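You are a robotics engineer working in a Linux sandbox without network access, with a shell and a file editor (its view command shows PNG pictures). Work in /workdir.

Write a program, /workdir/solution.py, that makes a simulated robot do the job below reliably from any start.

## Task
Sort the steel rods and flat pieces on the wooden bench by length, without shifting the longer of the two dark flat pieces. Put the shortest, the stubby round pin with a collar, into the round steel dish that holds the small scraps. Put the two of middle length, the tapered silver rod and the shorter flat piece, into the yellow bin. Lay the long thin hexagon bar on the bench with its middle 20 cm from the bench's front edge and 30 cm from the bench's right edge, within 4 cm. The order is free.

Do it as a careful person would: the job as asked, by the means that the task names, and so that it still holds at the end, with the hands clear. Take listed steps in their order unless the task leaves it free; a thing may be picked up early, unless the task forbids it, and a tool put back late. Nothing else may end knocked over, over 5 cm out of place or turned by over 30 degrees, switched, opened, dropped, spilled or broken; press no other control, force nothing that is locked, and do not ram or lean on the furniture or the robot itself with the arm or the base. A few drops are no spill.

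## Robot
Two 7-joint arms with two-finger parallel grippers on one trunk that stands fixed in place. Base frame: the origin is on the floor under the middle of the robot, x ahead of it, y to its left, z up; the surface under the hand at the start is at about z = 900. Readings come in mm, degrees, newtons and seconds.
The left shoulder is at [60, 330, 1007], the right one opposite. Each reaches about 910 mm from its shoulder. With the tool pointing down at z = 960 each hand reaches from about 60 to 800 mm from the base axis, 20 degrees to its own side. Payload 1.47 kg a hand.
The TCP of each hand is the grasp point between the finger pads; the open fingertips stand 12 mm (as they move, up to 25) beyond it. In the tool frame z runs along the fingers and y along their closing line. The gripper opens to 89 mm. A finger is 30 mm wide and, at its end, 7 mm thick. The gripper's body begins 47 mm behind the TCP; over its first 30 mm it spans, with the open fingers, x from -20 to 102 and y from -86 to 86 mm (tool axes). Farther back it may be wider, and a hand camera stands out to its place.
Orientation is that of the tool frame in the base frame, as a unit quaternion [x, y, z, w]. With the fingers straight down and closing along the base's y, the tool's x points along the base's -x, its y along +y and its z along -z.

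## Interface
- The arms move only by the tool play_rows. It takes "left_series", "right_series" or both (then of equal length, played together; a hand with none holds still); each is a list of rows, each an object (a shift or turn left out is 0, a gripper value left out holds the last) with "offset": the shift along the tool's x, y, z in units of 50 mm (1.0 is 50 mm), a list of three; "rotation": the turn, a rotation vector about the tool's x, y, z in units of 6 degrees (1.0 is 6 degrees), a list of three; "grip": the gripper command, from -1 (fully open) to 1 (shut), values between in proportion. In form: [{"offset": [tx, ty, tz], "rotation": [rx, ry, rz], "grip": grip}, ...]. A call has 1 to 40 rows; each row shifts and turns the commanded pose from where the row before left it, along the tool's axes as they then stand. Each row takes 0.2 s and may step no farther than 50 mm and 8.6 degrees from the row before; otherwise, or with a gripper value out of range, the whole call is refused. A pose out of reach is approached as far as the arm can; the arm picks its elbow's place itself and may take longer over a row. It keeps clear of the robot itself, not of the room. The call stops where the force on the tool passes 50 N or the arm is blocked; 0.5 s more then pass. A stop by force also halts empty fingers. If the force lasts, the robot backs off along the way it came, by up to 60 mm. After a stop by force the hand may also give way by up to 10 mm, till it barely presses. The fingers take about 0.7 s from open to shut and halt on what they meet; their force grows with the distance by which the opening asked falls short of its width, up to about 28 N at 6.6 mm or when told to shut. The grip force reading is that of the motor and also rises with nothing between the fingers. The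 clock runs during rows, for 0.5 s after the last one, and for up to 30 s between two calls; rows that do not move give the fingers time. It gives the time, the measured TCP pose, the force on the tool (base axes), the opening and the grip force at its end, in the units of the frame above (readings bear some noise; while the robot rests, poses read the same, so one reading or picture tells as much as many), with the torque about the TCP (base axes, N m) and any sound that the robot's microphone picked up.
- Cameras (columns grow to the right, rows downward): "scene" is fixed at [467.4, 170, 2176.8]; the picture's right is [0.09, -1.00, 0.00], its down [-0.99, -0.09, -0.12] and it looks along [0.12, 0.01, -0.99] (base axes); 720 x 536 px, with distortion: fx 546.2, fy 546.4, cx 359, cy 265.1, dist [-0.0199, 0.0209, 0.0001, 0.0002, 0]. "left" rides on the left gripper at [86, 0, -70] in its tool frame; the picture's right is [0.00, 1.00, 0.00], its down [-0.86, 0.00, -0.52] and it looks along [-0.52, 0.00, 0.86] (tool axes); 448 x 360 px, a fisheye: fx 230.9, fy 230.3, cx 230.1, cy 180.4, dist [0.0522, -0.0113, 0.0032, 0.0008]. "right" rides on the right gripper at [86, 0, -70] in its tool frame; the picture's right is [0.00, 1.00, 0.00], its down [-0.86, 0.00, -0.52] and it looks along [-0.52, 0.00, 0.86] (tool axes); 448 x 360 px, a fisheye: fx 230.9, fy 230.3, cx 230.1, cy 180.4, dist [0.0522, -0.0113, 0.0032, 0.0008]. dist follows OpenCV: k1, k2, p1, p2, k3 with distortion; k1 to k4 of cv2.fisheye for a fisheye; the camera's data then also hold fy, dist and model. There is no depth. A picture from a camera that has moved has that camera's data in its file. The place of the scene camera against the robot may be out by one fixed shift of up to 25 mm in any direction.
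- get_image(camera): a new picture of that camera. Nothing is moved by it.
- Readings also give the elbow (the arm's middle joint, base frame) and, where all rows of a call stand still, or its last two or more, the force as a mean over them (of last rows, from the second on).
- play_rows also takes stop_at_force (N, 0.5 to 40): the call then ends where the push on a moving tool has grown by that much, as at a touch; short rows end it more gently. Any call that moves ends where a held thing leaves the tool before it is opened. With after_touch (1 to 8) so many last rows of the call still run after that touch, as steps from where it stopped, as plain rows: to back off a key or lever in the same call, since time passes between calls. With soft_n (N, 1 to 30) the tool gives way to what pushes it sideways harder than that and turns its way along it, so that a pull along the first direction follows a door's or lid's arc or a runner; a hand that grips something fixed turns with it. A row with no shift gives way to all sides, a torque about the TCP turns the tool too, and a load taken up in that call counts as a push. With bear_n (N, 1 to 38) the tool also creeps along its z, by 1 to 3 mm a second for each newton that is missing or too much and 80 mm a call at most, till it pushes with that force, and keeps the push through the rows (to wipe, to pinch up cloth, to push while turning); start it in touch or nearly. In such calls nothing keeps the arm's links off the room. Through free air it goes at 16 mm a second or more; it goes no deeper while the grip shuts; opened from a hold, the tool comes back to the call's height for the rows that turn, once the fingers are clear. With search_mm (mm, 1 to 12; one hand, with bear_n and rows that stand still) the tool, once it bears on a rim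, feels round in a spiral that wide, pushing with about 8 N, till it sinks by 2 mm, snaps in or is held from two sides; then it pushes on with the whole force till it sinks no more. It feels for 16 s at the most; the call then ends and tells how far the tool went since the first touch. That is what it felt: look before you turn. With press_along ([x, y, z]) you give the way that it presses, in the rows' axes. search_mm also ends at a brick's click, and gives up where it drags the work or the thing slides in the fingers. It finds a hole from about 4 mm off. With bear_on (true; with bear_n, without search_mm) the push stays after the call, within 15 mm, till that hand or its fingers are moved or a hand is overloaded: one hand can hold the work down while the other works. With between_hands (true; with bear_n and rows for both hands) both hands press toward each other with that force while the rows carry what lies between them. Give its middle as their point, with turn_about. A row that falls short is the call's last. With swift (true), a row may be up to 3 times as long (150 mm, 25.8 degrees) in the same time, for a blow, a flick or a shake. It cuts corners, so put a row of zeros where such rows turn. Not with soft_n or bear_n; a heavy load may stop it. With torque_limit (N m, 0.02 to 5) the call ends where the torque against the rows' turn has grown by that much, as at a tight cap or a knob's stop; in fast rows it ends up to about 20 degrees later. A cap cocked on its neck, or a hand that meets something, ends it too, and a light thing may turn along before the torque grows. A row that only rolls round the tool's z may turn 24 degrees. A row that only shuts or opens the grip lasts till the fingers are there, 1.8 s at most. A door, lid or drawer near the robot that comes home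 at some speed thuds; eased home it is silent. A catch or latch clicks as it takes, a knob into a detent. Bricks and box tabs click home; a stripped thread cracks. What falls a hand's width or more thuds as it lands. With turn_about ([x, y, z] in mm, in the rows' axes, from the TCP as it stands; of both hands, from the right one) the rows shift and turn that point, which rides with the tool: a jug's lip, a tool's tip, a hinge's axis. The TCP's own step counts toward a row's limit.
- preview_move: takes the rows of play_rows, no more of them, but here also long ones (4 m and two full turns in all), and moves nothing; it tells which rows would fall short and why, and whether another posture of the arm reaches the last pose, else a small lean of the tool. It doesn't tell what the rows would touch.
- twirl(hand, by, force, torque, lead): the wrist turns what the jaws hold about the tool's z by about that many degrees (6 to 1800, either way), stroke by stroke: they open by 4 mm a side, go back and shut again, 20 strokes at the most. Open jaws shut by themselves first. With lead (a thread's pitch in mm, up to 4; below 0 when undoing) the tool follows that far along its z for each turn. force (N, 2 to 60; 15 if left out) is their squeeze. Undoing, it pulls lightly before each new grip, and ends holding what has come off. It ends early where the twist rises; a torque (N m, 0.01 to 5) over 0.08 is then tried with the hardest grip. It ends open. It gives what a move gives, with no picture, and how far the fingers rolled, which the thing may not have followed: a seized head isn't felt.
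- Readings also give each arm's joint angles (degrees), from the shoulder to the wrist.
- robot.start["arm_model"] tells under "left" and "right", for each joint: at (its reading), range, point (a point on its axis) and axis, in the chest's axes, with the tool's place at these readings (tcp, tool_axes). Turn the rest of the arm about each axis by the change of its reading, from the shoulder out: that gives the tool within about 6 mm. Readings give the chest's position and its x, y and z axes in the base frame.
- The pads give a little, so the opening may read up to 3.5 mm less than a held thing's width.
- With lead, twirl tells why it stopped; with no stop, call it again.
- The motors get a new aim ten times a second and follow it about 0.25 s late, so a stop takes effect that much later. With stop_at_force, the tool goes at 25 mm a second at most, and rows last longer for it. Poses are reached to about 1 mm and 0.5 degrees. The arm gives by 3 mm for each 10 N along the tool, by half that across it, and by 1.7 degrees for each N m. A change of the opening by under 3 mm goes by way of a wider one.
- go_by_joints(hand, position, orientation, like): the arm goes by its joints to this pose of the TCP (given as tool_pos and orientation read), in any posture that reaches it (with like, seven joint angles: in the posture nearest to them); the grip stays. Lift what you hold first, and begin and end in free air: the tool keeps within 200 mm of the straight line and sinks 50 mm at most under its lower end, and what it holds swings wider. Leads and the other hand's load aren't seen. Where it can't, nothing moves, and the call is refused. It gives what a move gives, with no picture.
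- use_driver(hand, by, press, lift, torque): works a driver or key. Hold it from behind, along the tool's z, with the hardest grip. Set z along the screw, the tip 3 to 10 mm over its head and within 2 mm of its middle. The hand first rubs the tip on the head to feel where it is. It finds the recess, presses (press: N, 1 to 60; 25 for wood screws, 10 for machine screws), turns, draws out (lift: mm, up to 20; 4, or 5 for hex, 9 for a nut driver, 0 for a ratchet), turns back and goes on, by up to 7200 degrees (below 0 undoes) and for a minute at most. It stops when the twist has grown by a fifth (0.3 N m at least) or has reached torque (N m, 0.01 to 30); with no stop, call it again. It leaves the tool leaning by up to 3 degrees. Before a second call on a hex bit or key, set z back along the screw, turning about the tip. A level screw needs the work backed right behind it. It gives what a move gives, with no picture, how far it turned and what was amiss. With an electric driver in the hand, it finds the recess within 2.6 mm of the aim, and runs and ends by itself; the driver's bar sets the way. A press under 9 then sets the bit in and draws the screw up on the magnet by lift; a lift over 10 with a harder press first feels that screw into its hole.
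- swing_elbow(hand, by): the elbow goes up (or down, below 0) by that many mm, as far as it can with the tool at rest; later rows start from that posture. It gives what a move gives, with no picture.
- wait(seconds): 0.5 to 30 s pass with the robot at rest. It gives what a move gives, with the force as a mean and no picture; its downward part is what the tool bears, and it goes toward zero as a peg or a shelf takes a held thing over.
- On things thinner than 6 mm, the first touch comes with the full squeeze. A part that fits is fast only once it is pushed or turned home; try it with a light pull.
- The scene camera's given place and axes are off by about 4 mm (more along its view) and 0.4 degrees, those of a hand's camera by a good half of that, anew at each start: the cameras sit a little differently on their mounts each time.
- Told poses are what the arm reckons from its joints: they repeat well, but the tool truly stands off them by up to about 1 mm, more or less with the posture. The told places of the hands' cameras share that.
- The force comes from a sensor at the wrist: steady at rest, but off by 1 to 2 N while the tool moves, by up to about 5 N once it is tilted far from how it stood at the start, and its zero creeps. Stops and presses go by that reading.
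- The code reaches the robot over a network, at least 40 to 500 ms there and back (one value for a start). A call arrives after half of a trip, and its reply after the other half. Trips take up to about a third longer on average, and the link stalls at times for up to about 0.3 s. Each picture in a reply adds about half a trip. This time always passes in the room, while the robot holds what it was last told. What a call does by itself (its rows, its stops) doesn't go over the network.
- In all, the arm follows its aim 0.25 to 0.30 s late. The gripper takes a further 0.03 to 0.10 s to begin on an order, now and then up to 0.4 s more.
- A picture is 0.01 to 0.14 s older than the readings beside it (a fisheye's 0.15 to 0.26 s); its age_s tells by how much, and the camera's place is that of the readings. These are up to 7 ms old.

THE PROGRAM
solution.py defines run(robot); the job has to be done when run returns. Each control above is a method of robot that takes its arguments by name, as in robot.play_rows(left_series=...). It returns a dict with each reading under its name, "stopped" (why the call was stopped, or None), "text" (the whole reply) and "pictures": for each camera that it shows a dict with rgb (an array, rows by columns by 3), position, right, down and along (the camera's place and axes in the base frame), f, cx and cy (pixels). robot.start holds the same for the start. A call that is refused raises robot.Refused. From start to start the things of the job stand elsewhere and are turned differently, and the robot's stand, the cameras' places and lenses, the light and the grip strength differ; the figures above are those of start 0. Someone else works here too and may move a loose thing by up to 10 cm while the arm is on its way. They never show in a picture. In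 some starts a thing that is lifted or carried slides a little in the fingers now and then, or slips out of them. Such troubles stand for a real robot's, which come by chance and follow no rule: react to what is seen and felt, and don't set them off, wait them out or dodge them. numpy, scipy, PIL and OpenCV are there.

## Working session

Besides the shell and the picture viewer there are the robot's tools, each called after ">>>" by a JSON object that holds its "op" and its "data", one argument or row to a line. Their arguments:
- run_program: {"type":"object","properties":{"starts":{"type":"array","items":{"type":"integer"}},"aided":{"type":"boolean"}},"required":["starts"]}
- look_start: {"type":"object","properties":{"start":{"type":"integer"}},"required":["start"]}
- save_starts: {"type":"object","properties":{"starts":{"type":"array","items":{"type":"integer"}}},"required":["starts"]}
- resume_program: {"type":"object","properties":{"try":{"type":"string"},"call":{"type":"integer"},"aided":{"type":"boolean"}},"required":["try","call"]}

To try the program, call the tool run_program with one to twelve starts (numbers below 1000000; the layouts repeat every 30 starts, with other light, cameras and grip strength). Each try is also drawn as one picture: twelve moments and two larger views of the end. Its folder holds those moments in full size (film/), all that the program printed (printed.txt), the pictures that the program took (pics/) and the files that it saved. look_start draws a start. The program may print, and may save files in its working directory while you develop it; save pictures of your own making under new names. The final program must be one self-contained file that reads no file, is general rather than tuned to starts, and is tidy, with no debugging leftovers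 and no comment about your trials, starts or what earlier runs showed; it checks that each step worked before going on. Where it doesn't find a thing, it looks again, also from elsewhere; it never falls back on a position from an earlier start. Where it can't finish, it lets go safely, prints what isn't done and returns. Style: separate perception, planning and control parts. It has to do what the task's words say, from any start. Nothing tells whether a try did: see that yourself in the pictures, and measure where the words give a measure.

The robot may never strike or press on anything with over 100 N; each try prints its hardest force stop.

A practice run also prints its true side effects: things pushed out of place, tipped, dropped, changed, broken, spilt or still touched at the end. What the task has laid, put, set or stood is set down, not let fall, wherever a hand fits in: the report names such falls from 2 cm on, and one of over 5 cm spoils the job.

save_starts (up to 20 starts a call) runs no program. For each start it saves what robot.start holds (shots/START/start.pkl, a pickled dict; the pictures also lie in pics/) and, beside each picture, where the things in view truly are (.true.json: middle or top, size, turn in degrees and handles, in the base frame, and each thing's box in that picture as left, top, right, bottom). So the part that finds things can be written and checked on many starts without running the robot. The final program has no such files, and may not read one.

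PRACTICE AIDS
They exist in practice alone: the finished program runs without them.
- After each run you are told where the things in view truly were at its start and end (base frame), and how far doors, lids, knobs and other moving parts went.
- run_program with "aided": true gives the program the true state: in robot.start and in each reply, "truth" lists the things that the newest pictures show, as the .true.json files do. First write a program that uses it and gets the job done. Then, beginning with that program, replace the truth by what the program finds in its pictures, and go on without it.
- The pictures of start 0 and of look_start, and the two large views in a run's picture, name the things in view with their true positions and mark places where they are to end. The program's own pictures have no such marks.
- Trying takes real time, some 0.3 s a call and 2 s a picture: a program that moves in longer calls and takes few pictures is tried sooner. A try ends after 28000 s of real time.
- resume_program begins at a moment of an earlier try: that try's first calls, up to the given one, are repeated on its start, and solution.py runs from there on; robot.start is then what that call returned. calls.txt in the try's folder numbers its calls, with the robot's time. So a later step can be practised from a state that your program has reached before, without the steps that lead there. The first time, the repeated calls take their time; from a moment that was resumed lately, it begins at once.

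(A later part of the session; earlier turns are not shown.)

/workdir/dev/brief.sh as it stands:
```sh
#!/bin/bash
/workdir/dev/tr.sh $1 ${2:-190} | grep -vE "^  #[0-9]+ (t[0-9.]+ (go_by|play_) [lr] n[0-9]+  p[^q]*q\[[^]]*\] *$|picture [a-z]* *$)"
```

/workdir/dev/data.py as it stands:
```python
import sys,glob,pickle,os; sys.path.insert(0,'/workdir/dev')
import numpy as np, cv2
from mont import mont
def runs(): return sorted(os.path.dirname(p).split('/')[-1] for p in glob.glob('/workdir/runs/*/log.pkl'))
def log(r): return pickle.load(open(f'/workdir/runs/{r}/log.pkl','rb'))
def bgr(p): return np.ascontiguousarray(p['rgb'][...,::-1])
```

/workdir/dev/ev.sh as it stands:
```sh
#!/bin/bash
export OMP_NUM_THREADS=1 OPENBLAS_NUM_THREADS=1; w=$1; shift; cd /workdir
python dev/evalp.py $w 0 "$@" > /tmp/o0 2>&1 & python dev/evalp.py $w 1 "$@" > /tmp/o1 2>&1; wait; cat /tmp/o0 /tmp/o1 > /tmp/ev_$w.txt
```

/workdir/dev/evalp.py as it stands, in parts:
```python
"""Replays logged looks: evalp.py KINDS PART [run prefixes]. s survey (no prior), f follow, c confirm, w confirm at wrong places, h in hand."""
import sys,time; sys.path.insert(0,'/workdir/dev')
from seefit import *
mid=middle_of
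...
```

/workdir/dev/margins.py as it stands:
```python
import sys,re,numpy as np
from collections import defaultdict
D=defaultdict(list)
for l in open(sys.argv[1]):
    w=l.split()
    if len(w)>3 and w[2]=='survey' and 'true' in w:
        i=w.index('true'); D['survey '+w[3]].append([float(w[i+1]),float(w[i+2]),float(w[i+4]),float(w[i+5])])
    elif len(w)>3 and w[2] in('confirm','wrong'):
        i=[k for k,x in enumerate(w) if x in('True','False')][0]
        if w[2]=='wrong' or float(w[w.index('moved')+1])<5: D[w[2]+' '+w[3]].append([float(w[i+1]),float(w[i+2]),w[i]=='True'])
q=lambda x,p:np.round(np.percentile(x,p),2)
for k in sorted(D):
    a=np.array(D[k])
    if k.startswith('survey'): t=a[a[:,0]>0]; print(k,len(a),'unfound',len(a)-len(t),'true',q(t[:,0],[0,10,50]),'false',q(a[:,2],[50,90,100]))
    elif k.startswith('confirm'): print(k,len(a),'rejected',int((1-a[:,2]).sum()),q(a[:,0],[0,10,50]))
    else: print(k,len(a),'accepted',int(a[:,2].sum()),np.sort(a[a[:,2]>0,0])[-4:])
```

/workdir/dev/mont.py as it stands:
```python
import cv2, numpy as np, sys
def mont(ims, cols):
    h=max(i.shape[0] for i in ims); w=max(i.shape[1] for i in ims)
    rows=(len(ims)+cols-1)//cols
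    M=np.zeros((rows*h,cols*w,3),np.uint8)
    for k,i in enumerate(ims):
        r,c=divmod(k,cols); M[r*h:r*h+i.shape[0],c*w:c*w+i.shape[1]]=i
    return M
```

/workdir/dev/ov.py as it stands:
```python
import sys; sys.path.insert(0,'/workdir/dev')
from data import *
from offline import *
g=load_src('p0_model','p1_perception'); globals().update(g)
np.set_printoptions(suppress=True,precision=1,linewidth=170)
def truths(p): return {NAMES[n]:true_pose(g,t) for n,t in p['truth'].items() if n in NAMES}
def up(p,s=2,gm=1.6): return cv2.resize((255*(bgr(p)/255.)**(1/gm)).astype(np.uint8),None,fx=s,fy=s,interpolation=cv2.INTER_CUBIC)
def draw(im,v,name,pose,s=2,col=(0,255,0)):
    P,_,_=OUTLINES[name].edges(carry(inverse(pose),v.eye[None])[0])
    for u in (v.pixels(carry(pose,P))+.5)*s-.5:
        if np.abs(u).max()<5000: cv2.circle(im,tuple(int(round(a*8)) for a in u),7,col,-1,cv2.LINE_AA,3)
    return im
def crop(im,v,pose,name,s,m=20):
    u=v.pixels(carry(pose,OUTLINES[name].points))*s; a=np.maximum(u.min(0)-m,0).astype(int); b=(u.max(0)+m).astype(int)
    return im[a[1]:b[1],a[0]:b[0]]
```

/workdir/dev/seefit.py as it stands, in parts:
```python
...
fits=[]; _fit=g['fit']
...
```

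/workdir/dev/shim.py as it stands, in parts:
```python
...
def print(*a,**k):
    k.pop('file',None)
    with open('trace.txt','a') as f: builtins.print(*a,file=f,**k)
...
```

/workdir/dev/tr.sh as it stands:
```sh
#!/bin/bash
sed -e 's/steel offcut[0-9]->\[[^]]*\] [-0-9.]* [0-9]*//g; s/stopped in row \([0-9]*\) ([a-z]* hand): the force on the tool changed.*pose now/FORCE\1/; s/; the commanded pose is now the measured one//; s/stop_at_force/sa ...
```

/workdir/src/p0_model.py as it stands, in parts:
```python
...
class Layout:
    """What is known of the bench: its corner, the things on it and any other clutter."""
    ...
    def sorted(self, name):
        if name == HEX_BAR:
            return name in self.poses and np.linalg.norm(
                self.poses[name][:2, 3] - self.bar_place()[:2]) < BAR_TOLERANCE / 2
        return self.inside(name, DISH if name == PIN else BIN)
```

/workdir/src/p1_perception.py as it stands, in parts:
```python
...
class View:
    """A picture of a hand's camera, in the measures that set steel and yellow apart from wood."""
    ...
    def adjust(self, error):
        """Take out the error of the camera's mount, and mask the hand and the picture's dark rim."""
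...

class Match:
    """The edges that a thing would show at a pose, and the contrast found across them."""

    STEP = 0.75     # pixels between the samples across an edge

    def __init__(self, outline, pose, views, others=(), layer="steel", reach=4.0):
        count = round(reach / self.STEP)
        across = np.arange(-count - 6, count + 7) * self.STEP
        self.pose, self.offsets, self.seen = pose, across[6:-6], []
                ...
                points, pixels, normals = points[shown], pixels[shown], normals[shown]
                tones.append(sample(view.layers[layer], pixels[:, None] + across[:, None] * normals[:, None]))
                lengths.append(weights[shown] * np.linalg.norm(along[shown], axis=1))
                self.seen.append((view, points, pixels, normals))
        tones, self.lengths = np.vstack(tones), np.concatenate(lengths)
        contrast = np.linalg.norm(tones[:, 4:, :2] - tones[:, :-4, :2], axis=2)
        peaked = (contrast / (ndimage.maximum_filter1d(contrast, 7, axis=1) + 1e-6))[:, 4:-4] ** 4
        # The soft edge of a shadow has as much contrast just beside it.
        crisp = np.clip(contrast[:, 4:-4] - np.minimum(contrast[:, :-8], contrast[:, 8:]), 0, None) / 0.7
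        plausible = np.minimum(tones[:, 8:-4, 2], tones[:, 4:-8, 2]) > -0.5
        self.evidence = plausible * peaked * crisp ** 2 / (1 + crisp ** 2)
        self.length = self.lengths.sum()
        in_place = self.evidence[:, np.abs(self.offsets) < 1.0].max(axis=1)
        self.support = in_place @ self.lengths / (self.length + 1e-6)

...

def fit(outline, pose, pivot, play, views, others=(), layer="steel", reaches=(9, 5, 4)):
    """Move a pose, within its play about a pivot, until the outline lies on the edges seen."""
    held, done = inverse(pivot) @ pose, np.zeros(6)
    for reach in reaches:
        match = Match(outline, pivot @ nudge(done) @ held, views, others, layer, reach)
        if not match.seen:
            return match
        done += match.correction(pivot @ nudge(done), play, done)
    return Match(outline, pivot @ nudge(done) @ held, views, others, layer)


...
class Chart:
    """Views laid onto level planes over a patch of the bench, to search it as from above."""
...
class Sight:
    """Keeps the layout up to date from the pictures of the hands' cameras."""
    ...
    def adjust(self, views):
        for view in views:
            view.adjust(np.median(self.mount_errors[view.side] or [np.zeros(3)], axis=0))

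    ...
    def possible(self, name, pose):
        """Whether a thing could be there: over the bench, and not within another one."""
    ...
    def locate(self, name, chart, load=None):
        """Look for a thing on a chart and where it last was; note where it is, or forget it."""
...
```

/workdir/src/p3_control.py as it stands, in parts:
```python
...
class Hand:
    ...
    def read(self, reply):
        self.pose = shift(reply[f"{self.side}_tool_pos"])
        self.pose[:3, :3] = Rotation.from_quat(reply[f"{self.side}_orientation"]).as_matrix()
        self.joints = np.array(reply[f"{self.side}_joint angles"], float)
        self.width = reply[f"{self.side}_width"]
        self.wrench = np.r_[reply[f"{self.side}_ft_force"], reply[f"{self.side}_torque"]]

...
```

```bash
cd /workdir && mkdir -p /tmp/snap && cp -r src /tmp/snap/ && time dev/ev.sh s 012 013; python dev/margins.py /tmp/ev_s.txt; grep -E "BAD|MISSING|Error" /tmp/ev_s.txt | cut -c1-150
```

```text
survey collare 33 unfound 19 true [0.48 0.48 0.62] false [0.36 0.44 0.47]
survey hexagon 33 unfound 0 true [0.52 0.55 0.64] false [0.   0.4  0.45]
survey longer 33 unfound 0 true [0.58 0.64 0.7 ] false [0.43 0.51 0.62]
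survey scrap 33 unfound 0 true [0.5  0.53 0.58] false [0.3  0.35 0.38]
survey shorter 33 unfound 19 true [0.76 0.78 0.82] false [0.47 0.66 0.66]
survey tapered 33 unfound 0 true [0.51 0.57 0.65] false [0.38 0.47 0.54]
survey yellow 33 unfound 0 true [0.57 0.61 0.69] false [0.34 0.43 0.56]
012_start15 22 survey shorter true 0 0 false 0 0 MISSING
012_start15 22 survey tapered true 0.53 517 false 0.29 425 err [-2.8 -0.8  0. ] 177.6 BAD
012_start15 22 survey collare true 0 0 false 0.30 230 MISSING
012_start15 28 survey shorter true 0 0 false 0.14 581 MISSING
012_start15 28 survey collare true 0 0 false 0.36 512 MISSING
013_start16 16 survey shorter true 0 0 false 0.44 316 MISSING
013_start16 16 survey collare true 0 0 false 0.37 285 MISSING
013_start16 25 survey shorter true 0 0 false 0.45 318 MISSING
013_start16 25 survey collare true 0 0 false 0.40 186 MISSING
013_start16 31 survey shorter true 0 0 false 0.44 314 MISSING
013_start16 31 survey tapered true 0.62 499 false 0.31 444 err [-0.9 -3.3  0. ] 179.3 BAD
013_start16 31 survey collare true 0 0 false 0.37 189 MISSING
013_start18 1 survey collare true 0.48 915 false 0.44 222 err [ 0.2 -1.1 14. ] 0.0 BAD
013_start18 27 survey shorter true 0 0 false 0.45 162 MISSING
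013_start18 27 survey tapered true 0.57 452 false 0.37 539 err [ -9.9 -38.5  -0. ] 179.5 BAD
013_start18 27 survey collare true 0 0 false 0.35 247 MISSING
013_start21 15 survey shorter true 0 0 false 0.43 651 MISSING
013_start21 15 survey collare true 0 0 false 0.32 337 MISSING
013_start21 33 survey shorter true 0 0 false 0.45 658 MISSING
013_start21 33 survey collare true 0 0 false 0.32 336 MISSING
013_start23 21 survey shorter true 0 0 false 0.13 303 MISSING
013_start23 21 survey collare true 0 0 false 0.32 324 MISSING
013_start23 33 survey shorter true 0 0 false 0.27 448 MISSING
013_start23 33 survey collare true 0 0 false 0.32 193 MISSING
013_start26 19 survey shorter true 0 0 false 0.42 2438 MISSING
013_start26 19 survey collare true 0 0 false 0.31 262 MISSING
013_start26 30 survey shorter true 0 0 false 0.51 1416 err [89.5 -3.  -4. ] 0.7 BAD
013_start26 30 survey collare true 0 0 false 0.30 266 MISSING
013_start26 39 survey shorter true 0 0 false 0.59 526 err [ 86.3 -19.2  -4. ] 0.5 BAD
013_start26 39 survey collare true 0 0 false 0.31 181 MISSING
012_start7 30 survey shorter true 0 0 false 0.25 162 MISSING
012_start7 30 survey collare true 0 0 false 0.34 180 MISSING
013_start17 8 survey collare true 0 0 false 0.47 229 MISSING
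013_start17 26 survey shorter true 0 0 false 0.50 588 err [-202.2 -248.2   37.7] 22.8 BAD
013_start17 26 survey collare true 0 0 false 0.40 227 MISSING
013_start19 30 survey shorter true 0 0 false 0.46 474 MISSING
013_start19 30 survey collare true 0.48 2130 false 0.41 223 MISSING
013_start22 25 survey shorter true 0 0 false 0.35 739 MISSING
013_start22 25 survey collare true 0 0 false 0.35 348 MISSING
013_start24 19 survey shorter true 0 0 false 0.46 357 MISSING
013_start24 19 survey collare true 0 0 false 0.44 553 MISSING
013_start24 39 survey shorter true 0 0 false 0.46 560 MISSING
013_start24 39 survey collare true 0 0 false 0.38 226 MISSING
real	6m9.958s
user	10m4.759s
sys	0m3.556s
```

```bash
cd /workdir && python dev/margins.py /tmp/ev_s_old.txt; grep -E "collare" /tmp/ev_s.txt | grep -v "true 0 0" | cut -c1-150; echo; grep -E "tapered" /tmp/ev_s.txt | cut -c1-150; grep -cE "^01[23]" /tmp/ev_s_old.txt
```

```text
012_start15 1 survey collare true 0.63 1025 false 0.39 214 err [1.5 0.8 0. ] 0.0
013_start16 1 survey collare true 0.62 986 false 0.40 245 err [-0.1  0.1  0. ] 0.0
013_start18 1 survey collare true 0.48 915 false 0.44 222 err [ 0.2 -1.1 14. ] 0.0 BAD
013_start21 1 survey collare true 0.64 888 false 0.37 214 err [-0.5  0.7 -0. ] 0.0
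013_start23 1 survey collare true 0.56 1159 false 0.34 396 err [ 1.3  0.5 -0. ] 0.0
013_start26 1 survey collare true 0.69 688 false 0.44 242 err [-0.4  1.4 -0. ] 0.0
012_start7 1 survey collare true 0.74 897 false 0.31 267 err [ 0.4 -0.1 -0. ] 0.0
013_start17 1 survey collare true 0.60 934 false 0.24 251 err [0.6 0.1 0. ] 0.0
013_start19 1 survey collare true 0.62 792 false 0.34 235 err [ 2.5  1.9 -0. ] 0.0
013_start19 5 survey collare true 0.48 2108 false 0.38 228 err [1.5 0.6 0. ] 0.0
013_start19 9 survey collare true 0.52 1903 false 0.26 212 err [2.  1.4 0. ] 0.0
013_start19 30 survey collare true 0.48 2130 false 0.41 223 MISSING
013_start22 1 survey collare true 0.65 1026 false 0.43 258 err [-0.2  0.4 -0. ] 0.0
013_start24 1 survey collare true 0.62 866 false 0.36 211 err [0.6 1.1 0. ] 0.0

012_start15 1 survey tapered true 0.65 993 false 0.42 921 err [0.9 2.4 0. ] 0.7
012_start15 22 survey tapered true 0.53 517 false 0.29 425 err [-2.8 -0.8  0. ] 177.6 BAD
012_start15 28 survey tapered true 0.59 1945 false 0.44 329 err [ 0.6 -0.3 -0. ] 0.3
013_start16 1 survey tapered true 0.64 1606 false 0.31 455 err [-1.8  2.   0. ] 1.0
013_start16 16 survey tapered true 0.57 2175 false 0.38 1100 err [-0.6  2.1  0. ] 0.6
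013_start16 25 survey tapered true 0.64 548 false 0.33 389 err [ 1.7 -1.2  0. ] 3.3
013_start16 31 survey tapered true 0.62 499 false 0.31 444 err [-0.9 -3.3  0. ] 179.3 BAD
013_start18 1 survey tapered true 0.71 1468 false 0.36 452 err [ 1.  -1.3  0. ] 1.5
013_start18 27 survey tapered true 0.57 452 false 0.37 539 err [ -9.9 -38.5  -0. ] 179.5 BAD
013_start21 1 survey tapered true 0.68 943 false 0.35 967 err [-0.6  3.1  0. ] 0.1
013_start21 15 survey tapered true 0.61 2133 false 0.40 851 err [0.1 1.9 0. ] 1.0
013_start21 33 survey tapered true 0.72 703 false 0.44 712 err [-0.6  2.   0. ] 0.6
013_start23 1 survey tapered true 0.64 1505 false 0.19 523 err [1.4 1.7 0. ] 0.5
013_start23 21 survey tapered true 0.51 2006 false 0.38 422 err [ 1.2 -0.9  0. ] 1.4
013_start23 33 survey tapered true 0.60 656 false 0.39 431 err [ 0.8  1.9 -0. ] 2.1
013_start26 1 survey tapered true 0.72 1794 false 0.44 1506 err [-0.9  1.6  0. ] 0.6
013_start26 19 survey tapered true 0.71 2493 false 0.49 460 err [-0.2  0.7  0. ] 0.4
013_start26 30 survey tapered true 0.71 2494 false 0.49 460 err [-0.3  1.2  0. ] 0.2
013_start26 39 survey tapered true 0.75 425 false 0.37 287 err [-0.2 -0.2  0. ] 0.7
012_start7 1 survey tapered true 0.76 1006 false 0.54 764 err [-0.8  1.1  0. ] 1.6
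012_start7 30 survey tapered true 0.55 762 false 0.39 288 err [-2.6  1.5 -0. ] 2.0
013_start17 1 survey tapered true 0.69 725 false 0.38 962 err [ 0.  -0.8  0. ] 0.4
013_start17 8 survey tapered true 0.77 734 false 0.38 707 err [0.9 0.4 0. ] 0.2
013_start17 26 survey tapered true 0.74 562 false 0.38 287 err [4.3 1.5 0. ] 3.1
013_start19 1 survey tapered true 0.67 876 false 0.39 962 err [1.6 2.  0. ] 1.2
013_start19 5 survey tapered true 0.58 962 false 0.31 408 err [0.9 1.6 0. ] 0.5
013_start19 9 survey tapered true 0.59 1728 false 0.45 323 err [0.8 1.6 0. ] 1.3
013_start19 30 survey tapered true 0.62 1006 false 0.35 434 err [0.4 0.3 0. ] 1.5
013_start22 1 survey tapered true 0.69 1180 false 0.35 1689 err [-2.2 -0.1  0. ] 0.7
013_start22 25 survey tapered true 0.61 622 false 0.26 531 err [2.5 0.7 0. ] 3.1
013_start24 1 survey tapered true 0.75 903 false 0.40 538 err [-0.9  0.2  0. ] 0.4
013_start24 19 survey tapered true 0.66 2119 false 0.47 543 err [0.5 0.4 0. ] 0.3
013_start24 39 survey tapered true 0.80 305 false 0.25 333 err [-1.1  0.2  0. ] 0.1
0
```

```bash
cd /workdir && for r in 012_start15 012_start7 013_start1{6,7,8,9} 013_start2{1,2,3,4,6}; do echo $r; grep -A7 "survey" runs/$r/trace.txt | grep -E "survey|collare|shorter|tapered" | cut -c1-100 | tail -8; done
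```

```text
012_start15
    [30] survey 12.2s 8 views; MISSING []
        shorter [395. 466. 911.] 125/1 s0.76 err[ 3.9 -0.8  2.2]
        tapered [473. 504. 914.] 130/0 s0.46 err[ 82.9  33.5 -14. ]
        collare [742.  66. 970.] 170/0 s0.61 err[0.4 1.1 1.3]
    [31] survey 15.2s 8 views; MISSING []
        shorter [394. 467. 910.] 125/1 s0.73 err[ 3.4 -0.   1.4]
        tapered [474. 503. 914.] 129/0 s0.53 err[ 83.8  33.1 -14. ]
        collare [742.  66. 970.] 170/0 s0.59 err[0.4 1.2 1.3]
012_start7
    [1] survey 18.6s 12 views; MISSING []
        shorter [553.  59. 912.] 90/4 s0.81 err[ 0.   0.  -0.5]
        tapered [345. 311. 914.] 115/0 s0.80 err[-0.9  1.2  0. ]
        collare [686. 397. 954.] -152/0 s0.73 err[ 0.4 -0.1 -0. ]
    [30] survey 14.2s 8 views; MISSING []
        shorter [554. 434. 913.] -97/0 s0.75 err[0.4 3.2 3.8]
        tapered [554. 441. 930.] 84/2 s0.62 err[-1.5  1.3  1.5]
        collare [845. 221. 970.] -45/0 s0.47 err[-0.  -0.9  1.8]
013_start16
    [25] survey 15.6s 11 views; MISSING []
        shorter [438. 425. 911.] 55/0 s0.81 err[-2.9 -1.   2.5]
        tapered [442. 426. 930.] 52/1 s0.72 err[ 1.4 -1.4  1.8]
        collare [863. 189. 970.] -99/0 s0.59 err[-2.   0.2  1.2]
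    [31] survey 15.5s 8 views; MISSING []
        shorter [439. 425. 911.] 55/0 s0.92 err[-1.9 -0.6  2. ]
        tapered [445. 424. 930.] 50/1 s0.70 err[ 3.8 -3.3  1.9]
        collare [863. 189. 970.] -99/0 s0.57 err[-2.1 -0.   1.2]
013_start17
    [8] survey 18.1s 11 views; MISSING []
        shorter [503.  59. 913.] 90/5 s0.82 err[0.3 0.1 0.8]
        tapered [401. 120. 914.] -90/0 s0.76 err[0.6 0.3 0. ]
        collare [739. 233. 973.] -106/0 s0.59 err[-0.5  0.2  5. ]
    [26] survey 15.9s 8 views; MISSING []
        shorter [462. 401. 916.] 112/0 s0.80 err[ 2.6 -5.2  6.6]
        tapered [464. 395. 925.] -67/1 s0.77 err[ 2.5  1.1 -3.3]
        collare [740. 233. 973.] -106/0 s0.63 err[-0.1 -0.1  5. ]
013_start18
    [1] survey 15.0s 12 views; MISSING []
        shorter [605.  61. 913.] 90/4 s0.78 err[2.  2.  0.8]
        tapered [472. 165. 914.] -8/0 s0.74 err[ 1.1 -1.   0. ]
        collare [781.  95. 955.] -163/0 s0.50 err[ 1.7 -2.9  0. ]
    [27] survey 15.8s 8 views; MISSING []
        shorter [468. 453. 914.] -109/0 s0.81 err[2.9 5.4 5.4]
        tapered [470. 457. 924.] 69/0 s0.69 err[ 2.2 -0.7 -4.4]
        collare [790. 246. 969.] 121/0 s0.59 err[1.4 0.3 0.6]
013_start19
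    [55] survey 18.1s 11 views; MISSING []
        shorter [497. 383. 905.] 142/0 s0.79 err[ 2.8 -0.2 -4. ]
        tapered [492. 389. 914.] -36/0 s0.69 err[  2.3   3.9 -14. ]
        collare [574. 178. 920.] -44/92 s0.50 err[2.7 2.2 0. ]
    [56] survey 14.0s 11 views; MISSING []
        shorter [495. 384. 905.] 143/0 s0.82 err[ 0.6  0.8 -4. ]
        tapered [492. 389. 914.] -35/0 s0.69 err[  1.8   3.5 -14. ]
        collare [574. 177. 920.] -45/92 s0.51 err[2.3 1.4 0. ]
013_start21
    [15] survey 17.5s 11 views; MISSING []
        shorter [487. 365. 905.] 138/0 s0.75 err[ 0.1  0.5 -4. ]
        tapered [370. 101. 914.] -1/0 s0.64 err[0.1 1.4 0. ]
        collare [796. 131. 969.] 26/0 s0.55 err[-1.2 -0.2  0.8]
    [33] survey 15.9s 8 views; MISSING []
        shorter [491. 361. 905.] 138/0 s0.64 err[ 3.7 -2.8 -4. ]
        tapered [483. 364. 929.] 138/0 s0.73 err[-0.3  2.   1.4]
        collare [798. 132. 969.] 26/0 s0.57 err[0.6 1.1 0.8]
013_start22
    [1] survey 17.1s 12 views; MISSING []
        shorter [552.  60. 912.] 90/4 s0.82 err[-1.5  0.7  0. ]
        tapered [343. 241. 914.] 89/0 s0.74 err[-2.3 -0.   0. ]
        collare [527. 323. 954.] 159/0 s0.66 err[-0.2  0.4 -0. ]
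    [25] survey 15.2s 8 views; MISSING []
        shorter [559. 520. 912.] 101/0 s0.77 err[-0.4  0.1  3.5]
        tapered [554. 524. 927.] 102/1 s0.68 err[-1.4 -0.  -1.3]
        collare [851. 175. 969.] -58/0 s0.60 err[-1.1  1.2  0.6]
013_start23
    [21] survey 18.1s 11 views; MISSING []
        shorter [586. 434. 905.] 53/0 s0.83 err[ 2.3  1.4 -4. ]
        tapered [505. -84. 914.] 178/0 s0.56 err[1.  0.6 0. ]
        collare [932. 196. 966.] -106/0 s0.49 err[ 2.3  0.3 -2.3]
    [33] survey 16.1s 8 views; MISSING []
        shorter [586. 432. 905.] 54/0 s0.76 err[ 1.6 -0.7 -4. ]
        tapered [591. 434. 925.] 51/0 s0.66 err[ 4.9 -1.1 -2.7]
        collare [931. 196. 966.] -106/0 s0.51 err[ 1.4  0.2 -2.3]
013_start24
    [25] survey 17.1s 11 views; MISSING []
        shorter [430. 598. 911.] -1/0 s0.81 err[-4.3  2.9  2.1]
        tapered [473. 381. 914.] 45/0 s0.78 err[0.6 0.4 0. ]
        collare [757. 153. 970.] 92/0 s0.57 err[1.7 1.7 1.6]
    [39] survey 16.6s 8 views; MISSING []
        shorter [430. 599. 911.] -0/0 s0.72 err[-4.2  4.1  2.2]
        tapered [434. 597. 926.] -2/0 s0.86 err[-1.1  1.3 -2.3]
        collare [756. 152. 970.] 92/0 s0.57 err[1.5 1.1 1.6]
013_start26
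    [41] survey 13.8s 8 views; MISSING []
        shorter [475. 484. 905.] 84/0 s0.68 err[87.7 -8.8 -4. ]
        tapered [381. 484. 922.] -98/0 s0.72 err[-2.9  2.4 -5.5]
        collare [774. 149. 968.] 95/0 s0.65 err[-0.2  1.6 -0.6]
    [42] survey 13.2s 8 views; MISSING []
        shorter [475. 486. 905.] 84/0 s0.65 err[87.6 -7.2 -4. ]
        tapered [381. 484. 923.] -98/1 s0.72 err[-2.8  1.7 -5.4]
        collare [774. 148. 968.] 95/0 s0.62 err[-0.4  1.3 -0.6]
```

```bash
cd /workdir && export OMP_NUM_THREADS=1 && python dev/seefit.py 013_start19 30 PIN
```

```text
survey [('locating pin', [565.0, 167.0, 920.0], 46.0, 92)]
[567.4 166.5 914.6] -47 up -0.02 sup 0.48 len 2130 True
[561.6 171.6 914.6] 132 up -0.00 sup 0.41 len 2145 True
[248.4 411.1 920.9] 91 up -0.04 sup 0.45 len 218 False
[259.8 410.8 940.2] 98 up -0.38 sup 0.41 len 223 True
[ 245.6 -414.7  920.4] 93 up -0.03 sup 0.41 len 213 False
[248.5 419.7 920.4] -94 up -0.04 sup 0.40 len 211 False
[258.4 410.  940.3] 85 up 0.31 sup 0.39 len 225 True
[248.7 429.8 920.3] 90 up -0.03 sup 0.37 len 202 False
[ 503.8 -703.   919.7] -177 up -0.03 sup 0.26 len 323 False
```

View /workdir/v/fit.png

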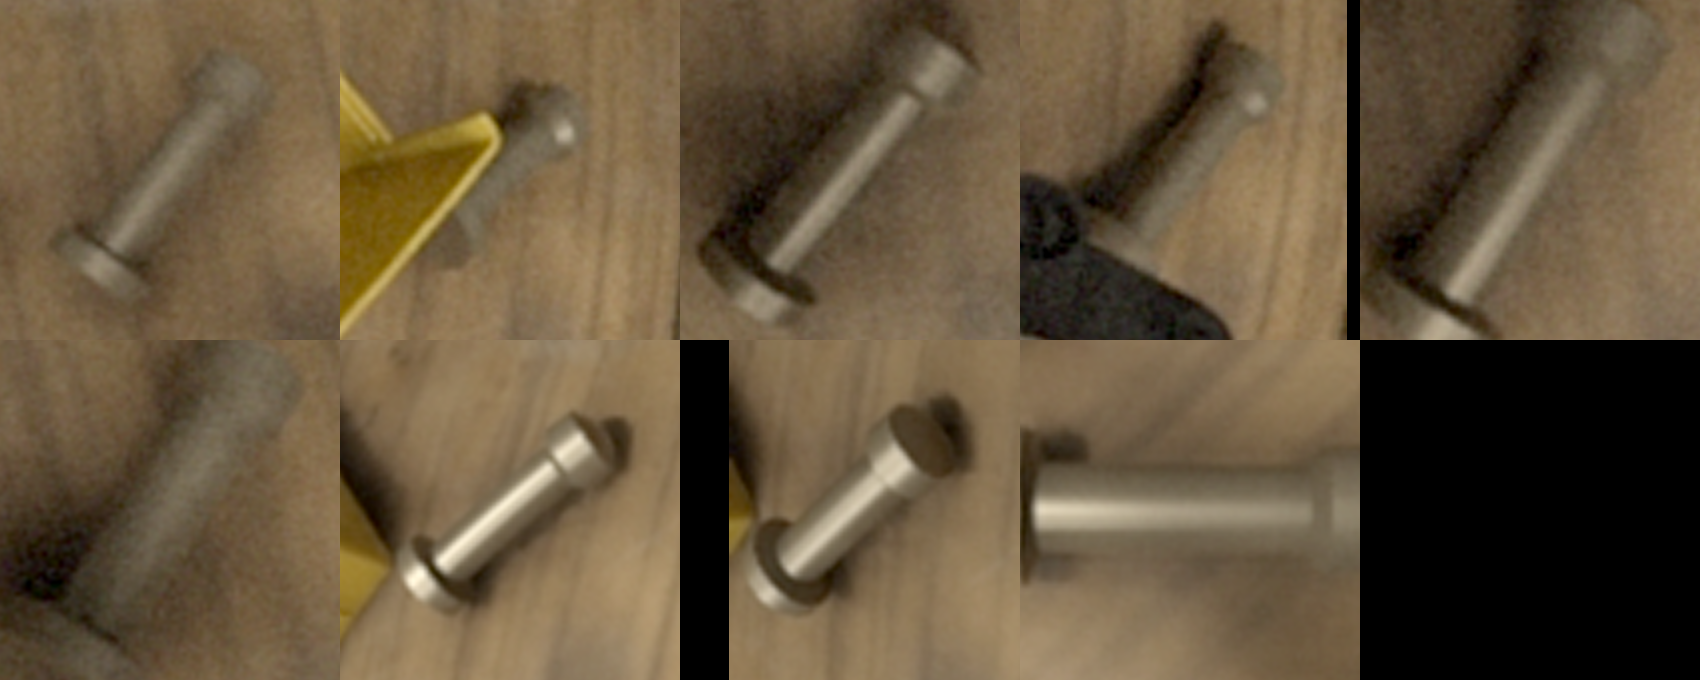

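```bash
cd /workdir && cat dev/ov.py | head -40; cat > dev/evround.py <<'E'
"""Support of true and false fits of the round pieces under several edge measures."""
import sys,pickle; sys.path.insert(0,'/workdir/dev')
from evalp import *
import inspect,re
src=open('/workdir/src/p1_perception.py').read()
body=src[src.index('class Match:'):src.index('def fit(')]
def use(c,u):
    b=body.replace("- np.minimum(contrast[:, :-8], contrast[:, 8:]), 0, None) / 0.7",f"- {c} * np.minimum(contrast[:, :-8], contrast[:, 8:]), 0, None) / {u}")
    assert b!=body; exec(b,g)
rs=[r for r in runs() if r[:3] in('012','013')]
for r in rs[int(sys.argv[1])::2]:
    lg=log(r); seen=[]
    for i,e in enumerate(lg):
        if e['what']!='survey': continue
        T={}
        for a in e['views']: T.update(truths(a[0]))
        if PIN not in T: continue
        key=T[PIN][:3,3]
        if any(np.abs(key-o).max()<15 for o in seen): continue
        seen.append(key)
        L=Layout(); S=Sight(L); L.corner=e['corner']; vs=[View(*a) for a in e['views']]; S.mount_errors=e['mount']; S.adjust(vs)
        ch=Chart(vs,L.corner-10,L.corner+(BENCH_DEPTH-8,BENCH_LENGTH,0)); s=f'{r} {i} tilt {np.degrees(np.arccos(T[PIN][2,2])):.0f} z {key[2]:.0f} |'
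        for c,u in ((0,1),(0.5,0.8),(1,0.7),(1,0.5)):
            use(c,u); L.poses=dict(e['after'])
            if PIN not in L.poses: continue
            ref=L.poses[PIN]; fits.clear(); S.locate(PIN,ch)
            ms=[m for o,m in fits if m.length>150]
            good=[m for m in ms if np.linalg.norm(mid(PIN,m.pose)-mid(PIN,ref))<7]; bad=[m for m in ms if np.linalg.norm(mid(PIN,m.pose)-mid(PIN,ref))>40 and S.possible(PIN,m.pose)]
            for x in (good,bad):
                m=max(x,key=S.merit,default=None); s+=f' {m.support:.2f}/{m.length:4.0f}' if m else ' ----/----'
            s+=f" e{np.linalg.norm(mid(PIN,L.poses[PIN])-mid(PIN,T[PIN])) if PIN in L.poses else 99:2.0f} |"
        print(s,flush=True)
E
export OMP_NUM_THREADS=1; python dev/evround.py 0 >/tmp/o0 2>&1 & python dev/evround.py 1 > /tmp/o1 2>&1; wait; cat /tmp/o0 /tmp/o1
```

```text
import sys; sys.path.insert(0,'/workdir/dev')
from data import *
from offline import *
g=load_src('p0_model','p1_perception'); globals().update(g)
np.set_printoptions(suppress=True,precision=1,linewidth=170)
def truths(p): return {NAMES[n]:true_pose(g,t) for n,t in p['truth'].items() if n in NAMES}
def up(p,s=2,gm=1.6): return cv2.resize((255*(bgr(p)/255.)**(1/gm)).astype(np.uint8),None,fx=s,fy=s,interpolation=cv2.INTER_CUBIC)
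def draw(im,v,name,pose,s=2,col=(0,255,0)):
    P,_,_=OUTLINES[name].edges(carry(inverse(pose),v.eye[None])[0])
    for u in (v.pixels(carry(pose,P))+.5)*s-.5:
        if np.abs(u).max()<5000: cv2.circle(im,tuple(int(round(a*8)) for a in u),7,col,-1,cv2.LINE_AA,3)
    return im
def crop(im,v,pose,name,s,m=20):
    u=v.pixels(carry(pose,OUTLINES[name].points))*s; a=np.maximum(u.min(0)-m,0).astype(int); b=(u.max(0)+m).astype(int)
    return im[a[1]:b[1],a[0]:b[0]]
012_start15 1 tilt 0 z 900 | 0.64/1023 0.39/ 214 e 2 | 0.65/1023 0.40/ 214 e 2 | 0.63/1025 0.39/ 214 e 2 | 0.68/1025 0.42/ 214 e 2 |
012_start15 22 tilt 0 z 914 | 0.61/ 649 0.32/ 230 e 1 | 0.62/ 649 0.31/ 230 e 1 | 0.60/ 648 0.30/ 230 e 1 | 0.66/ 648 0.34/ 230 e 1 |
013_start16 1 tilt 0 z 900 | 0.63/ 986 0.41/ 257 e 0 | 0.64/ 986 0.41/ 257 e 0 | 0.62/ 986 0.40/ 245 e 0 | 0.67/ 986 0.43/ 261 e 0 |
013_start16 16 tilt 0 z 914 | 0.61/ 694 0.39/ 281 e 3 | 0.61/ 694 0.38/ 283 e 3 | 0.58/ 694 0.37/ 285 e 3 | 0.65/ 696 0.40/ 285 e 3 |
013_start18 1 tilt 0 z 900 | 0.50/ 915 0.43/ 221 e 4 | 0.50/ 915 0.44/ 220 e 4 | 0.48/ 915 0.44/ 222 e 4 | 0.52/ 915 0.48/ 220 e 4 |
013_start18 27 tilt 0 z 914 | 0.59/ 910 0.36/ 243 e 2 | 0.60/ 912 0.37/ 246 e 1 | 0.57/ 912 0.35/ 247 e 1 | 0.63/ 912 0.39/ 247 e 1 |
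013_start21 1 tilt 0 z 900 | 0.64/ 886 0.37/ 214 e 1 | 0.65/ 888 0.38/ 214 e 1 | 0.64/ 888 0.37/ 214 e 1 | 0.69/ 888 0.40/ 214 e 1 |
013_start21 15 tilt 0 z 914 | 0.55/ 736 0.33/ 342 e 1 | 0.56/ 736 0.33/ 337 e 1 | 0.54/ 736 0.32/ 337 e 1 | 0.60/ 736 0.36/ 337 e 1 |
013_start23 1 tilt 0 z 900 | 0.58/1160 0.35/ 393 e 2 | 0.58/1160 0.36/ 396 e 1 | 0.56/1159 0.34/ 396 e 1 | 0.61/1159 0.41/ 396 e 1 |
013_start23 21 tilt 0 z 914 | 0.48/ 511 0.33/ 324 e 3 | 0.49/ 511 0.33/ 324 e 3 | 0.48/ 510 0.32/ 324 e 3 | 0.53/ 509 0.34/ 324 e 3 |
013_start26 1 tilt 0 z 900 | 0.69/ 688 0.46/ 239 e 1 | 0.70/ 688 0.46/ 242 e 1 | 0.69/ 688 0.44/ 242 e 1 | 0.73/ 688 0.50/ 242 e 1 |
013_start26 19 tilt 0 z 914 | 0.61/1014 0.31/ 262 e 1 | 0.62/1014 0.32/ 262 e 1 | 0.61/1014 0.31/ 262 e 1 | 0.66/1014 0.40/1020 e 1 |
012_start7 1 tilt 0 z 900 | 0.73/ 897 0.33/ 267 e 0 | 0.74/ 897 0.34/ 267 e 0 | 0.74/ 897 0.31/ 267 e 0 | 0.77/ 897 0.36/ 267 e 0 |
012_start7 30 tilt 0 z 914 | 0.47/ 715 0.37/ 180 e 2 | 0.48/ 713 0.37/ 180 e 2 | 0.46/ 713 0.34/ 180 e 2 | 0.51/ 715 0.37/ 180 e 2 |
013_start17 1 tilt 0 z 900 | 0.60/ 935 0.24/ 252 e 1 | 0.61/ 935 0.25/ 251 e 1 | 0.60/ 935 0.24/ 251 e 1 | 0.64/ 935 0.29/ 251 e 1 |
013_start17 8 tilt 0 z 914 | 0.58/1529 0.46/ 229 e 5 | 0.60/1529 0.47/ 229 e 5 | 0.59/1526 0.47/ 229 e 5 | 0.64/1526 0.48/ 229 e 5 |
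013_start19 1 tilt 0 z 900 | 0.62/ 792 0.34/ 233 e 3 | 0.63/ 792 0.35/ 229 e 3 | 0.62/ 792 0.34/ 235 e 3 | 0.65/ 792 0.36/ 235 e 3 |
013_start19 5 tilt 92 z 922 | 0.52/2107 0.39/ 228 e 2 | 0.52/2108 0.38/ 228 e 2 | 0.49/2106 0.38/ 228 e 2 | 0.55/2108 0.41/ 228 e 2 |
013_start19 30 tilt 92 z 922 | 0.51/2144 0.42/ 223 e 3 | 0.51/2144 0.42/ 223 e 2 | 0.48/2130 0.41/ 223 e 2 | 0.53/2129 0.45/ 223 e 2 |
013_start22 1 tilt 0 z 900 | 0.66/1026 0.44/ 258 e 0 | 0.66/1026 0.45/ 258 e 0 | 0.65/1026 0.43/ 258 e 0 | 0.69/1026 0.49/ 256 e 0 |
013_start22 25 tilt 0 z 914 | 0.60/ 657 0.36/ 357 e 2 | 0.61/ 657 0.36/ 351 e 2 | 0.58/ 657 0.35/ 348 e 2 | 0.64/ 657 0.38/ 349 e 2 |
013_start24 1 tilt 0 z 900 | 0.64/ 866 0.38/ 212 e 1 | 0.64/ 866 0.37/ 209 e 1 | 0.62/ 866 0.36/ 211 e 1 | 0.67/ 866 0.39/ 211 e 1 |
013_start24 19 tilt 0 z 914 | 0.55/ 652 0.49/ 557 e 3 | 0.56/ 652 0.48/ 557 e 3 | 0.54/ 650 0.43/ 560 e 3 | 0.60/ 650 0.49/ 563 e 3 |
```

```bash
cd /workdir && for r in runs/0{07,08,09,10,11,12,13}_*; do if grep -q "slipped" $r/printed.txt 2>/dev/null; then f=$r/trace.txt; [ -f $f ] || f=$r/printed.txt; echo "== $r"; grep -B2 "has slipped" $f | grep -E "play_|go_by" | sed -e 's/steel offcut[0-9]->\[[^]]*\] [-0-9.]* [0-9]*//g; s/q\[[^]]*\]//; s/stopped in row//; s/the held thing left the tool//' | cut -c1-190; fi; done
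```

```text
== runs/007_start1
  #45 t66.9 go_by l n0  p[416.7, 276.1, 998.2] w0.0 F[-0.3, -0.1, -1.2]   locating pin->[468.0, 317.0, 920.0] -59.0 92
== runs/007_start3
  #103 t205.2 play_ l n2  p[233.2, 289.1, 1007.3] w0.0 F[0.0, -0.2, -0.6]   2 (left hand): ; the commanded pose is now the measured one drift pin->[248.0, 255.0, 914.0] -71.0 0
  #151 t288.1 play_ l n3  p[259.8, 292.8, 1005.7] w32.0 F[-0.1, 0.2, -5.8]   drift pin->[275.0, 256.0, 988.0] -68.0 0
  #152 t289.7 go_by l n0  p[292.9, 347.9, 1057.6] w0.0 F[-0.5, 0.0, -0.5]   drift pin->[399.0, 350.0, 914.0] -59.0 120
== runs/007_start5
  #49 t63.0 play_ l n2  p[311.2, 11.9, 1026.9] w0.0 F[0.5, -0.1, -0.1]   2 (left hand): ; the commanded pose is now the measured one locating pin->[442.0, 14.0, 920.0] -123.0 92
== runs/007_start6
  #67 t120.5 go_by l n0  p[497.4, 206.5, 1021.5] w30.0 F[-0.1, -0.5, -5.1]   sawn flat bar->[493.0, 217.0, 1002.0] -66.0 3
  #68 t122.0 go_by l n0  p[504.8, 343.8, 1082.2] w19.9 F[-0.5, 0.0, 0.0]   sawn flat bar->[513.0, 374.0, 905.0] -46.0 0 thud
== runs/008_start10
  #39 t62.0 play_ l n6  p[683.7, 78.3, 981.7] w0.0 F[-0.3, -0.1, 0.2]   6 (left hand): ; the commanded pose is now the measured one locating pin->[735.0, 80.0, 942.0] -96.0 67
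  #82 t132.4 play_ l n10  p[547.7, 243.2, 1135.5] w0.0 F[-0.2, 0.3, 0.3]   8 (left hand): ; the commanded pose is now the measured one offcut bin->[529.0, 266.0, 962.0] 154.0 0 sawn flat bar
  #291 t479.5 play_ l n7  p[370.6, 146.2, 1079.7] w0.0 F[0.3, 0.0, -0.3]   3 (left hand): ; the commanded pose is now the measured one drift pin->[310.0, 106.0, 914.0] -87.0 120
  #351 t580.5 play_ l n7  p[369.1, 146.2, 1080.4] w0.0 F[0.3, -0.1, -1.1]   3 (left hand): ; the commanded pose is now the measured one drift pin->[103.0, 165.0, 59.0] -2.0 120 thud, thud, t
== runs/008_start8
  #120 t214.9 play_ r n6  p[420.3, -190.2, 967.6] w0.0 F[-0.4, 0.1, -0.1]   6 (right hand): ; the commanded pose is now the measured one
  #166 t284.7 play_ r n6  p[420.4, -190.7, 968.3] w0.0 F[-0.6, 0.3, 0.2]  
== runs/013_start16
  #97 t182.5 play_ l n6  p[411.8, 213.5, 968.0] w0.0 F[0.4, -0.3, 0.4]   drift pin->[454.0, 209.0, 914.0] 4.0 0
  #174 t359.3 play_ r n6  p[519.2, -90.0, 966.8] w0.0 F[0.3, 0.1, 0.4]  
== runs/013_start19
  #44 t96.7 play_ r n5  p[578.4, 159.2, 1010.1] w0.0 F[0.0, 0.3, -0.1]   5 (right hand): ; the commanded pose is now the measured one locating pin->[605.0, 199.0, 920.0] -80.0 92
  #93 t230.1 play_ l n4  p[502.4, -52.0, 1036.8] w0.0 F[-0.5, -0.3, -0.2]   sawn flat bar->[532.0, -31.0, 913.0] -115.0 3
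  #229 t558.4 play_ l n8  p[605.6, 201.7, 974.8] w3.2 F[-0.9, -0.7, -0.8]   locating pin->[583.0, 184.0, 920.0] -147.0 92
  #384 t924.3 play_ l n6  p[574.0, 166.9, 973.1] w0.0 F[-0.6, -1.0, -0.5]   6 (left hand): ; the commanded pose is now the measured one
== runs/013_start25
  #51 t89.6 play_ l n10  p[675.1, 219.8, 1001.8] w9.2 F[0.2, -0.8, 0.0]   locating pin->[749.0, 205.0, 943.0] -89.0 65
```

```bash
cd /workdir && ls runs/013_start25 runs/013_start25/pics | head -40; dev/brief.sh 013_start25 200 | head -50; grep -E "^PLAN|Looking|slipped|Not done|Done" runs/008_start10/printed.txt runs/007_start6/printed.txt | cut -c1-150
```

```text
runs/013_start25:
pics
printed.txt
solution.py
trace.txt

runs/013_start25/pics:
000_left.json
000_left.png
000_right.json
000_right.png
000_scene.json
000_scene.png
007_left.json
007_left.png
011_left.json
011_left.png
017_right.json
017_right.png
020_right.json
020_right.png
024_right.json
024_right.png
028_right.json
028_right.png
031_right.json
031_right.png
034_right.json
034_right.png
040_left.json
040_left.png
043_left.json
043_left.png
047_left.json
047_left.png
049_left.json
049_left.png
054_left.json
054_left.png
057_left.json
    [0] find_bench 0.2s [ 298.5 -596.5  900. ]
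    [1] survey 16.8s 12 views; MISSING []
        yellow  [555. 475. 963.] 122/0 s0.70 err[ 1.1 -0.4  0.3]
        longer  [520.  92. 904.] -0/0 s0.66 err[0.1 1.6 0. ]
        scrap d [848. 190. 921.] 0/0 s0.57 err[ 0.3  1.7 -0. ]
        hexagon [ 512. -185.  910.] 91/0 s0.74 err[ 1.3  2.  -0.5]
        shorter [553.  61. 911.] 90/4 s0.83 err[ 0.2  1.6 -0.9]
        tapered [599. 271. 914.] 7/0 s0.73 err[0.4 1.7 0. ]
        collare [697.  19. 955.] 163/0 s0.63 err[1.  1.5 0. ]
PLAN collared pin left final 1.76 tilt 40
    [2] confirm 0.2s True collare [698.  19. 954.] 163/0 s0.72 err[ 1.5  0.7 -0.2]
  #46 t82.6 play_ l n17 {'saf': 4.0} p[687.7, 26.8, 942.6] w58.0 F[0, -0.7, 0.5] q[ 24  25   2 104  30  14 -39] 
    [3] confirm 0.2s True collare [697.  18. 954.] 163/0 s0.85 err[ 1.5  0.2 -0.5]
  #49 t86.1 play_ l n6  p[688.8, 26.4, 982.7] w23.6 F[0.2, -0.8, -4.2] q[ 26  22  -1 102  26  19 -35]  locating pin->[698, 19, 995] -99.0 0
    [4] in_hand 0.4s [-19.8  -0.1  41.5] was [-18.1  -0.   41. ] collare [698.  20. 993.] 68/1 s0.77 err[ 0.9  0.8 -0.9]
    weight 4.30 lever [ 14.  -11.6] expected [ 9.1 -6.6]
  #51 t89.6 play_ l n10  p[675.1, 219.8, 1001.8] w9.2 F[0.2, -0.8, 0] q[ 30   8 -20 120   8  13  -7]  locating pin->[749, 205, 943] -89.0 65
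  #52 t90.8 wait l n0  p[675.1, 220.3, 1001.4] w0.0 F[-0.2, -0.4, 0] q[ 30   8 -20 120   8  13  -7] 
Looking again: the collared pin has slipped from the fingers.
runs/008_start10/printed.txt:PLAN collared pin left final 1.76 tilt 40
runs/008_start10/printed.txt:Trying again: the collared pin has slipped from the fingers.
runs/008_start10/printed.txt:PLAN shorter flat piece left final 4.07 tilt 0
runs/008_start10/printed.txt:Trying again: the shorter flat piece has slipped from the fingers.
runs/008_start10/printed.txt:PLAN tapered rod left final 2.35 tilt 14
runs/008_start10/printed.txt:PLAN tapered rod left final 1.65 tilt 0
runs/008_start10/printed.txt:PLAN tapered rod left final 1.65 tilt 0
runs/008_start10/printed.txt:the tapered rod has slipped from the fingers.
runs/008_start10/printed.txt:PLAN tapered rod left final 1.65 tilt 0
runs/008_start10/printed.txt:the tapered rod has slipped from the fingers.
runs/008_start10/printed.txt:Not done: the collared pin was not seen at its goal.
runs/008_start10/printed.txt:Not done: the tapered rod was not seen at its goal.
runs/008_start10/printed.txt:Not done: the hexagon bar was not seen at its goal.
runs/007_start6/printed.txt:PLAN collared pin left final 2.44 tilt 40
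runs/007_start6/printed.txt:PLAN shorter flat piece left final 4.07 tilt 0
runs/007_start6/printed.txt:Trying again: the shorter flat piece has slipped from the fingers.
runs/007_start6/printed.txt:PLAN shorter flat piece left final 4.02 tilt 0
runs/007_start6/printed.txt:PLAN tapered rod left final 1.75 tilt 7
runs/007_start6/printed.txt:PLAN hexagon bar right final 0.0 tilt 0
```

```bash
cd /workdir && ls runs/013_start25/pics/*.png | tail -14; python - <<'E'
import cv2,glob,numpy as np
fs=sorted(glob.glob('/workdir/runs/013_start25/pics/*.png'))[-11:]
ims=[(255*(cv2.imread(f)/255.)**(1/1.5)).astype(np.uint8) for f in fs]
while len(ims)%4: ims.append(ims[0]*0)
cv2.imwrite('/workdir/v/m.png',np.vstack([np.hstack(ims[i:i+4]) for i in range(0,len(ims),4)]))
E
tail -5 runs/013_start25/trace.txt | cut -c1-200; cat runs/013_start25/pics/057_left.json | head -c 700; cat dev/data.py
```

```text
runs/013_start25/pics/031_right.png
runs/013_start25/pics/034_right.png
runs/013_start25/pics/040_left.png
runs/013_start25/pics/043_left.png
runs/013_start25/pics/047_left.png
runs/013_start25/pics/049_left.png
runs/013_start25/pics/054_left.png
runs/013_start25/pics/057_left.png
runs/013_start25/pics/060_left.png
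runs/013_start25/pics/069_left.png
runs/013_start25/pics/073_left.png
runs/013_start25/pics/076_left.png
runs/013_start25/pics/079_left.png
runs/013_start25/pics/081_left.png
  #63 picture left
  #64 t108.0 go_by l n0  p[658.1, 406.9, 1111.5] w88.8 F[0.0, -0.5, -0.2] q[  5  -3 -13 113   5  29  -8] 
  #65 picture left
  #66 t110.5 go_by l n0  p[634.9, 229.2, 1072.0] w88.8 F[0.1, -0.5, 0.3] q[ 14   3  -4 104   0  50   0] 
  #67 picture left
{"position": [705.2, 12.3, 1050.8], "right": [-0.617, -0.787, 0.0014], "down": [-0.7777, 0.6095, -0.154], "along": [0.1203, -0.0961, -0.988], "f": 230.9, "cx": 230.1, "cy": 180.4, "fy": 230.3, "dist": [0.0522, -0.0113, 0.0032, 0.0008], "model": "fisheye", "age_s": 0.18}import sys,glob,pickle,os; sys.path.insert(0,'/workdir/dev')
import numpy as np, cv2
from mont import mont
def runs(): return sorted(os.path.dirname(p).split('/')[-1] for p in glob.glob('/workdir/runs/*/log.pkl'))
def log(r): return pickle.load(open(f'/workdir/runs/{r}/log.pkl','rb'))
def bgr(p): return np.ascontiguousarray(p['rgb'][...,::-1])
```

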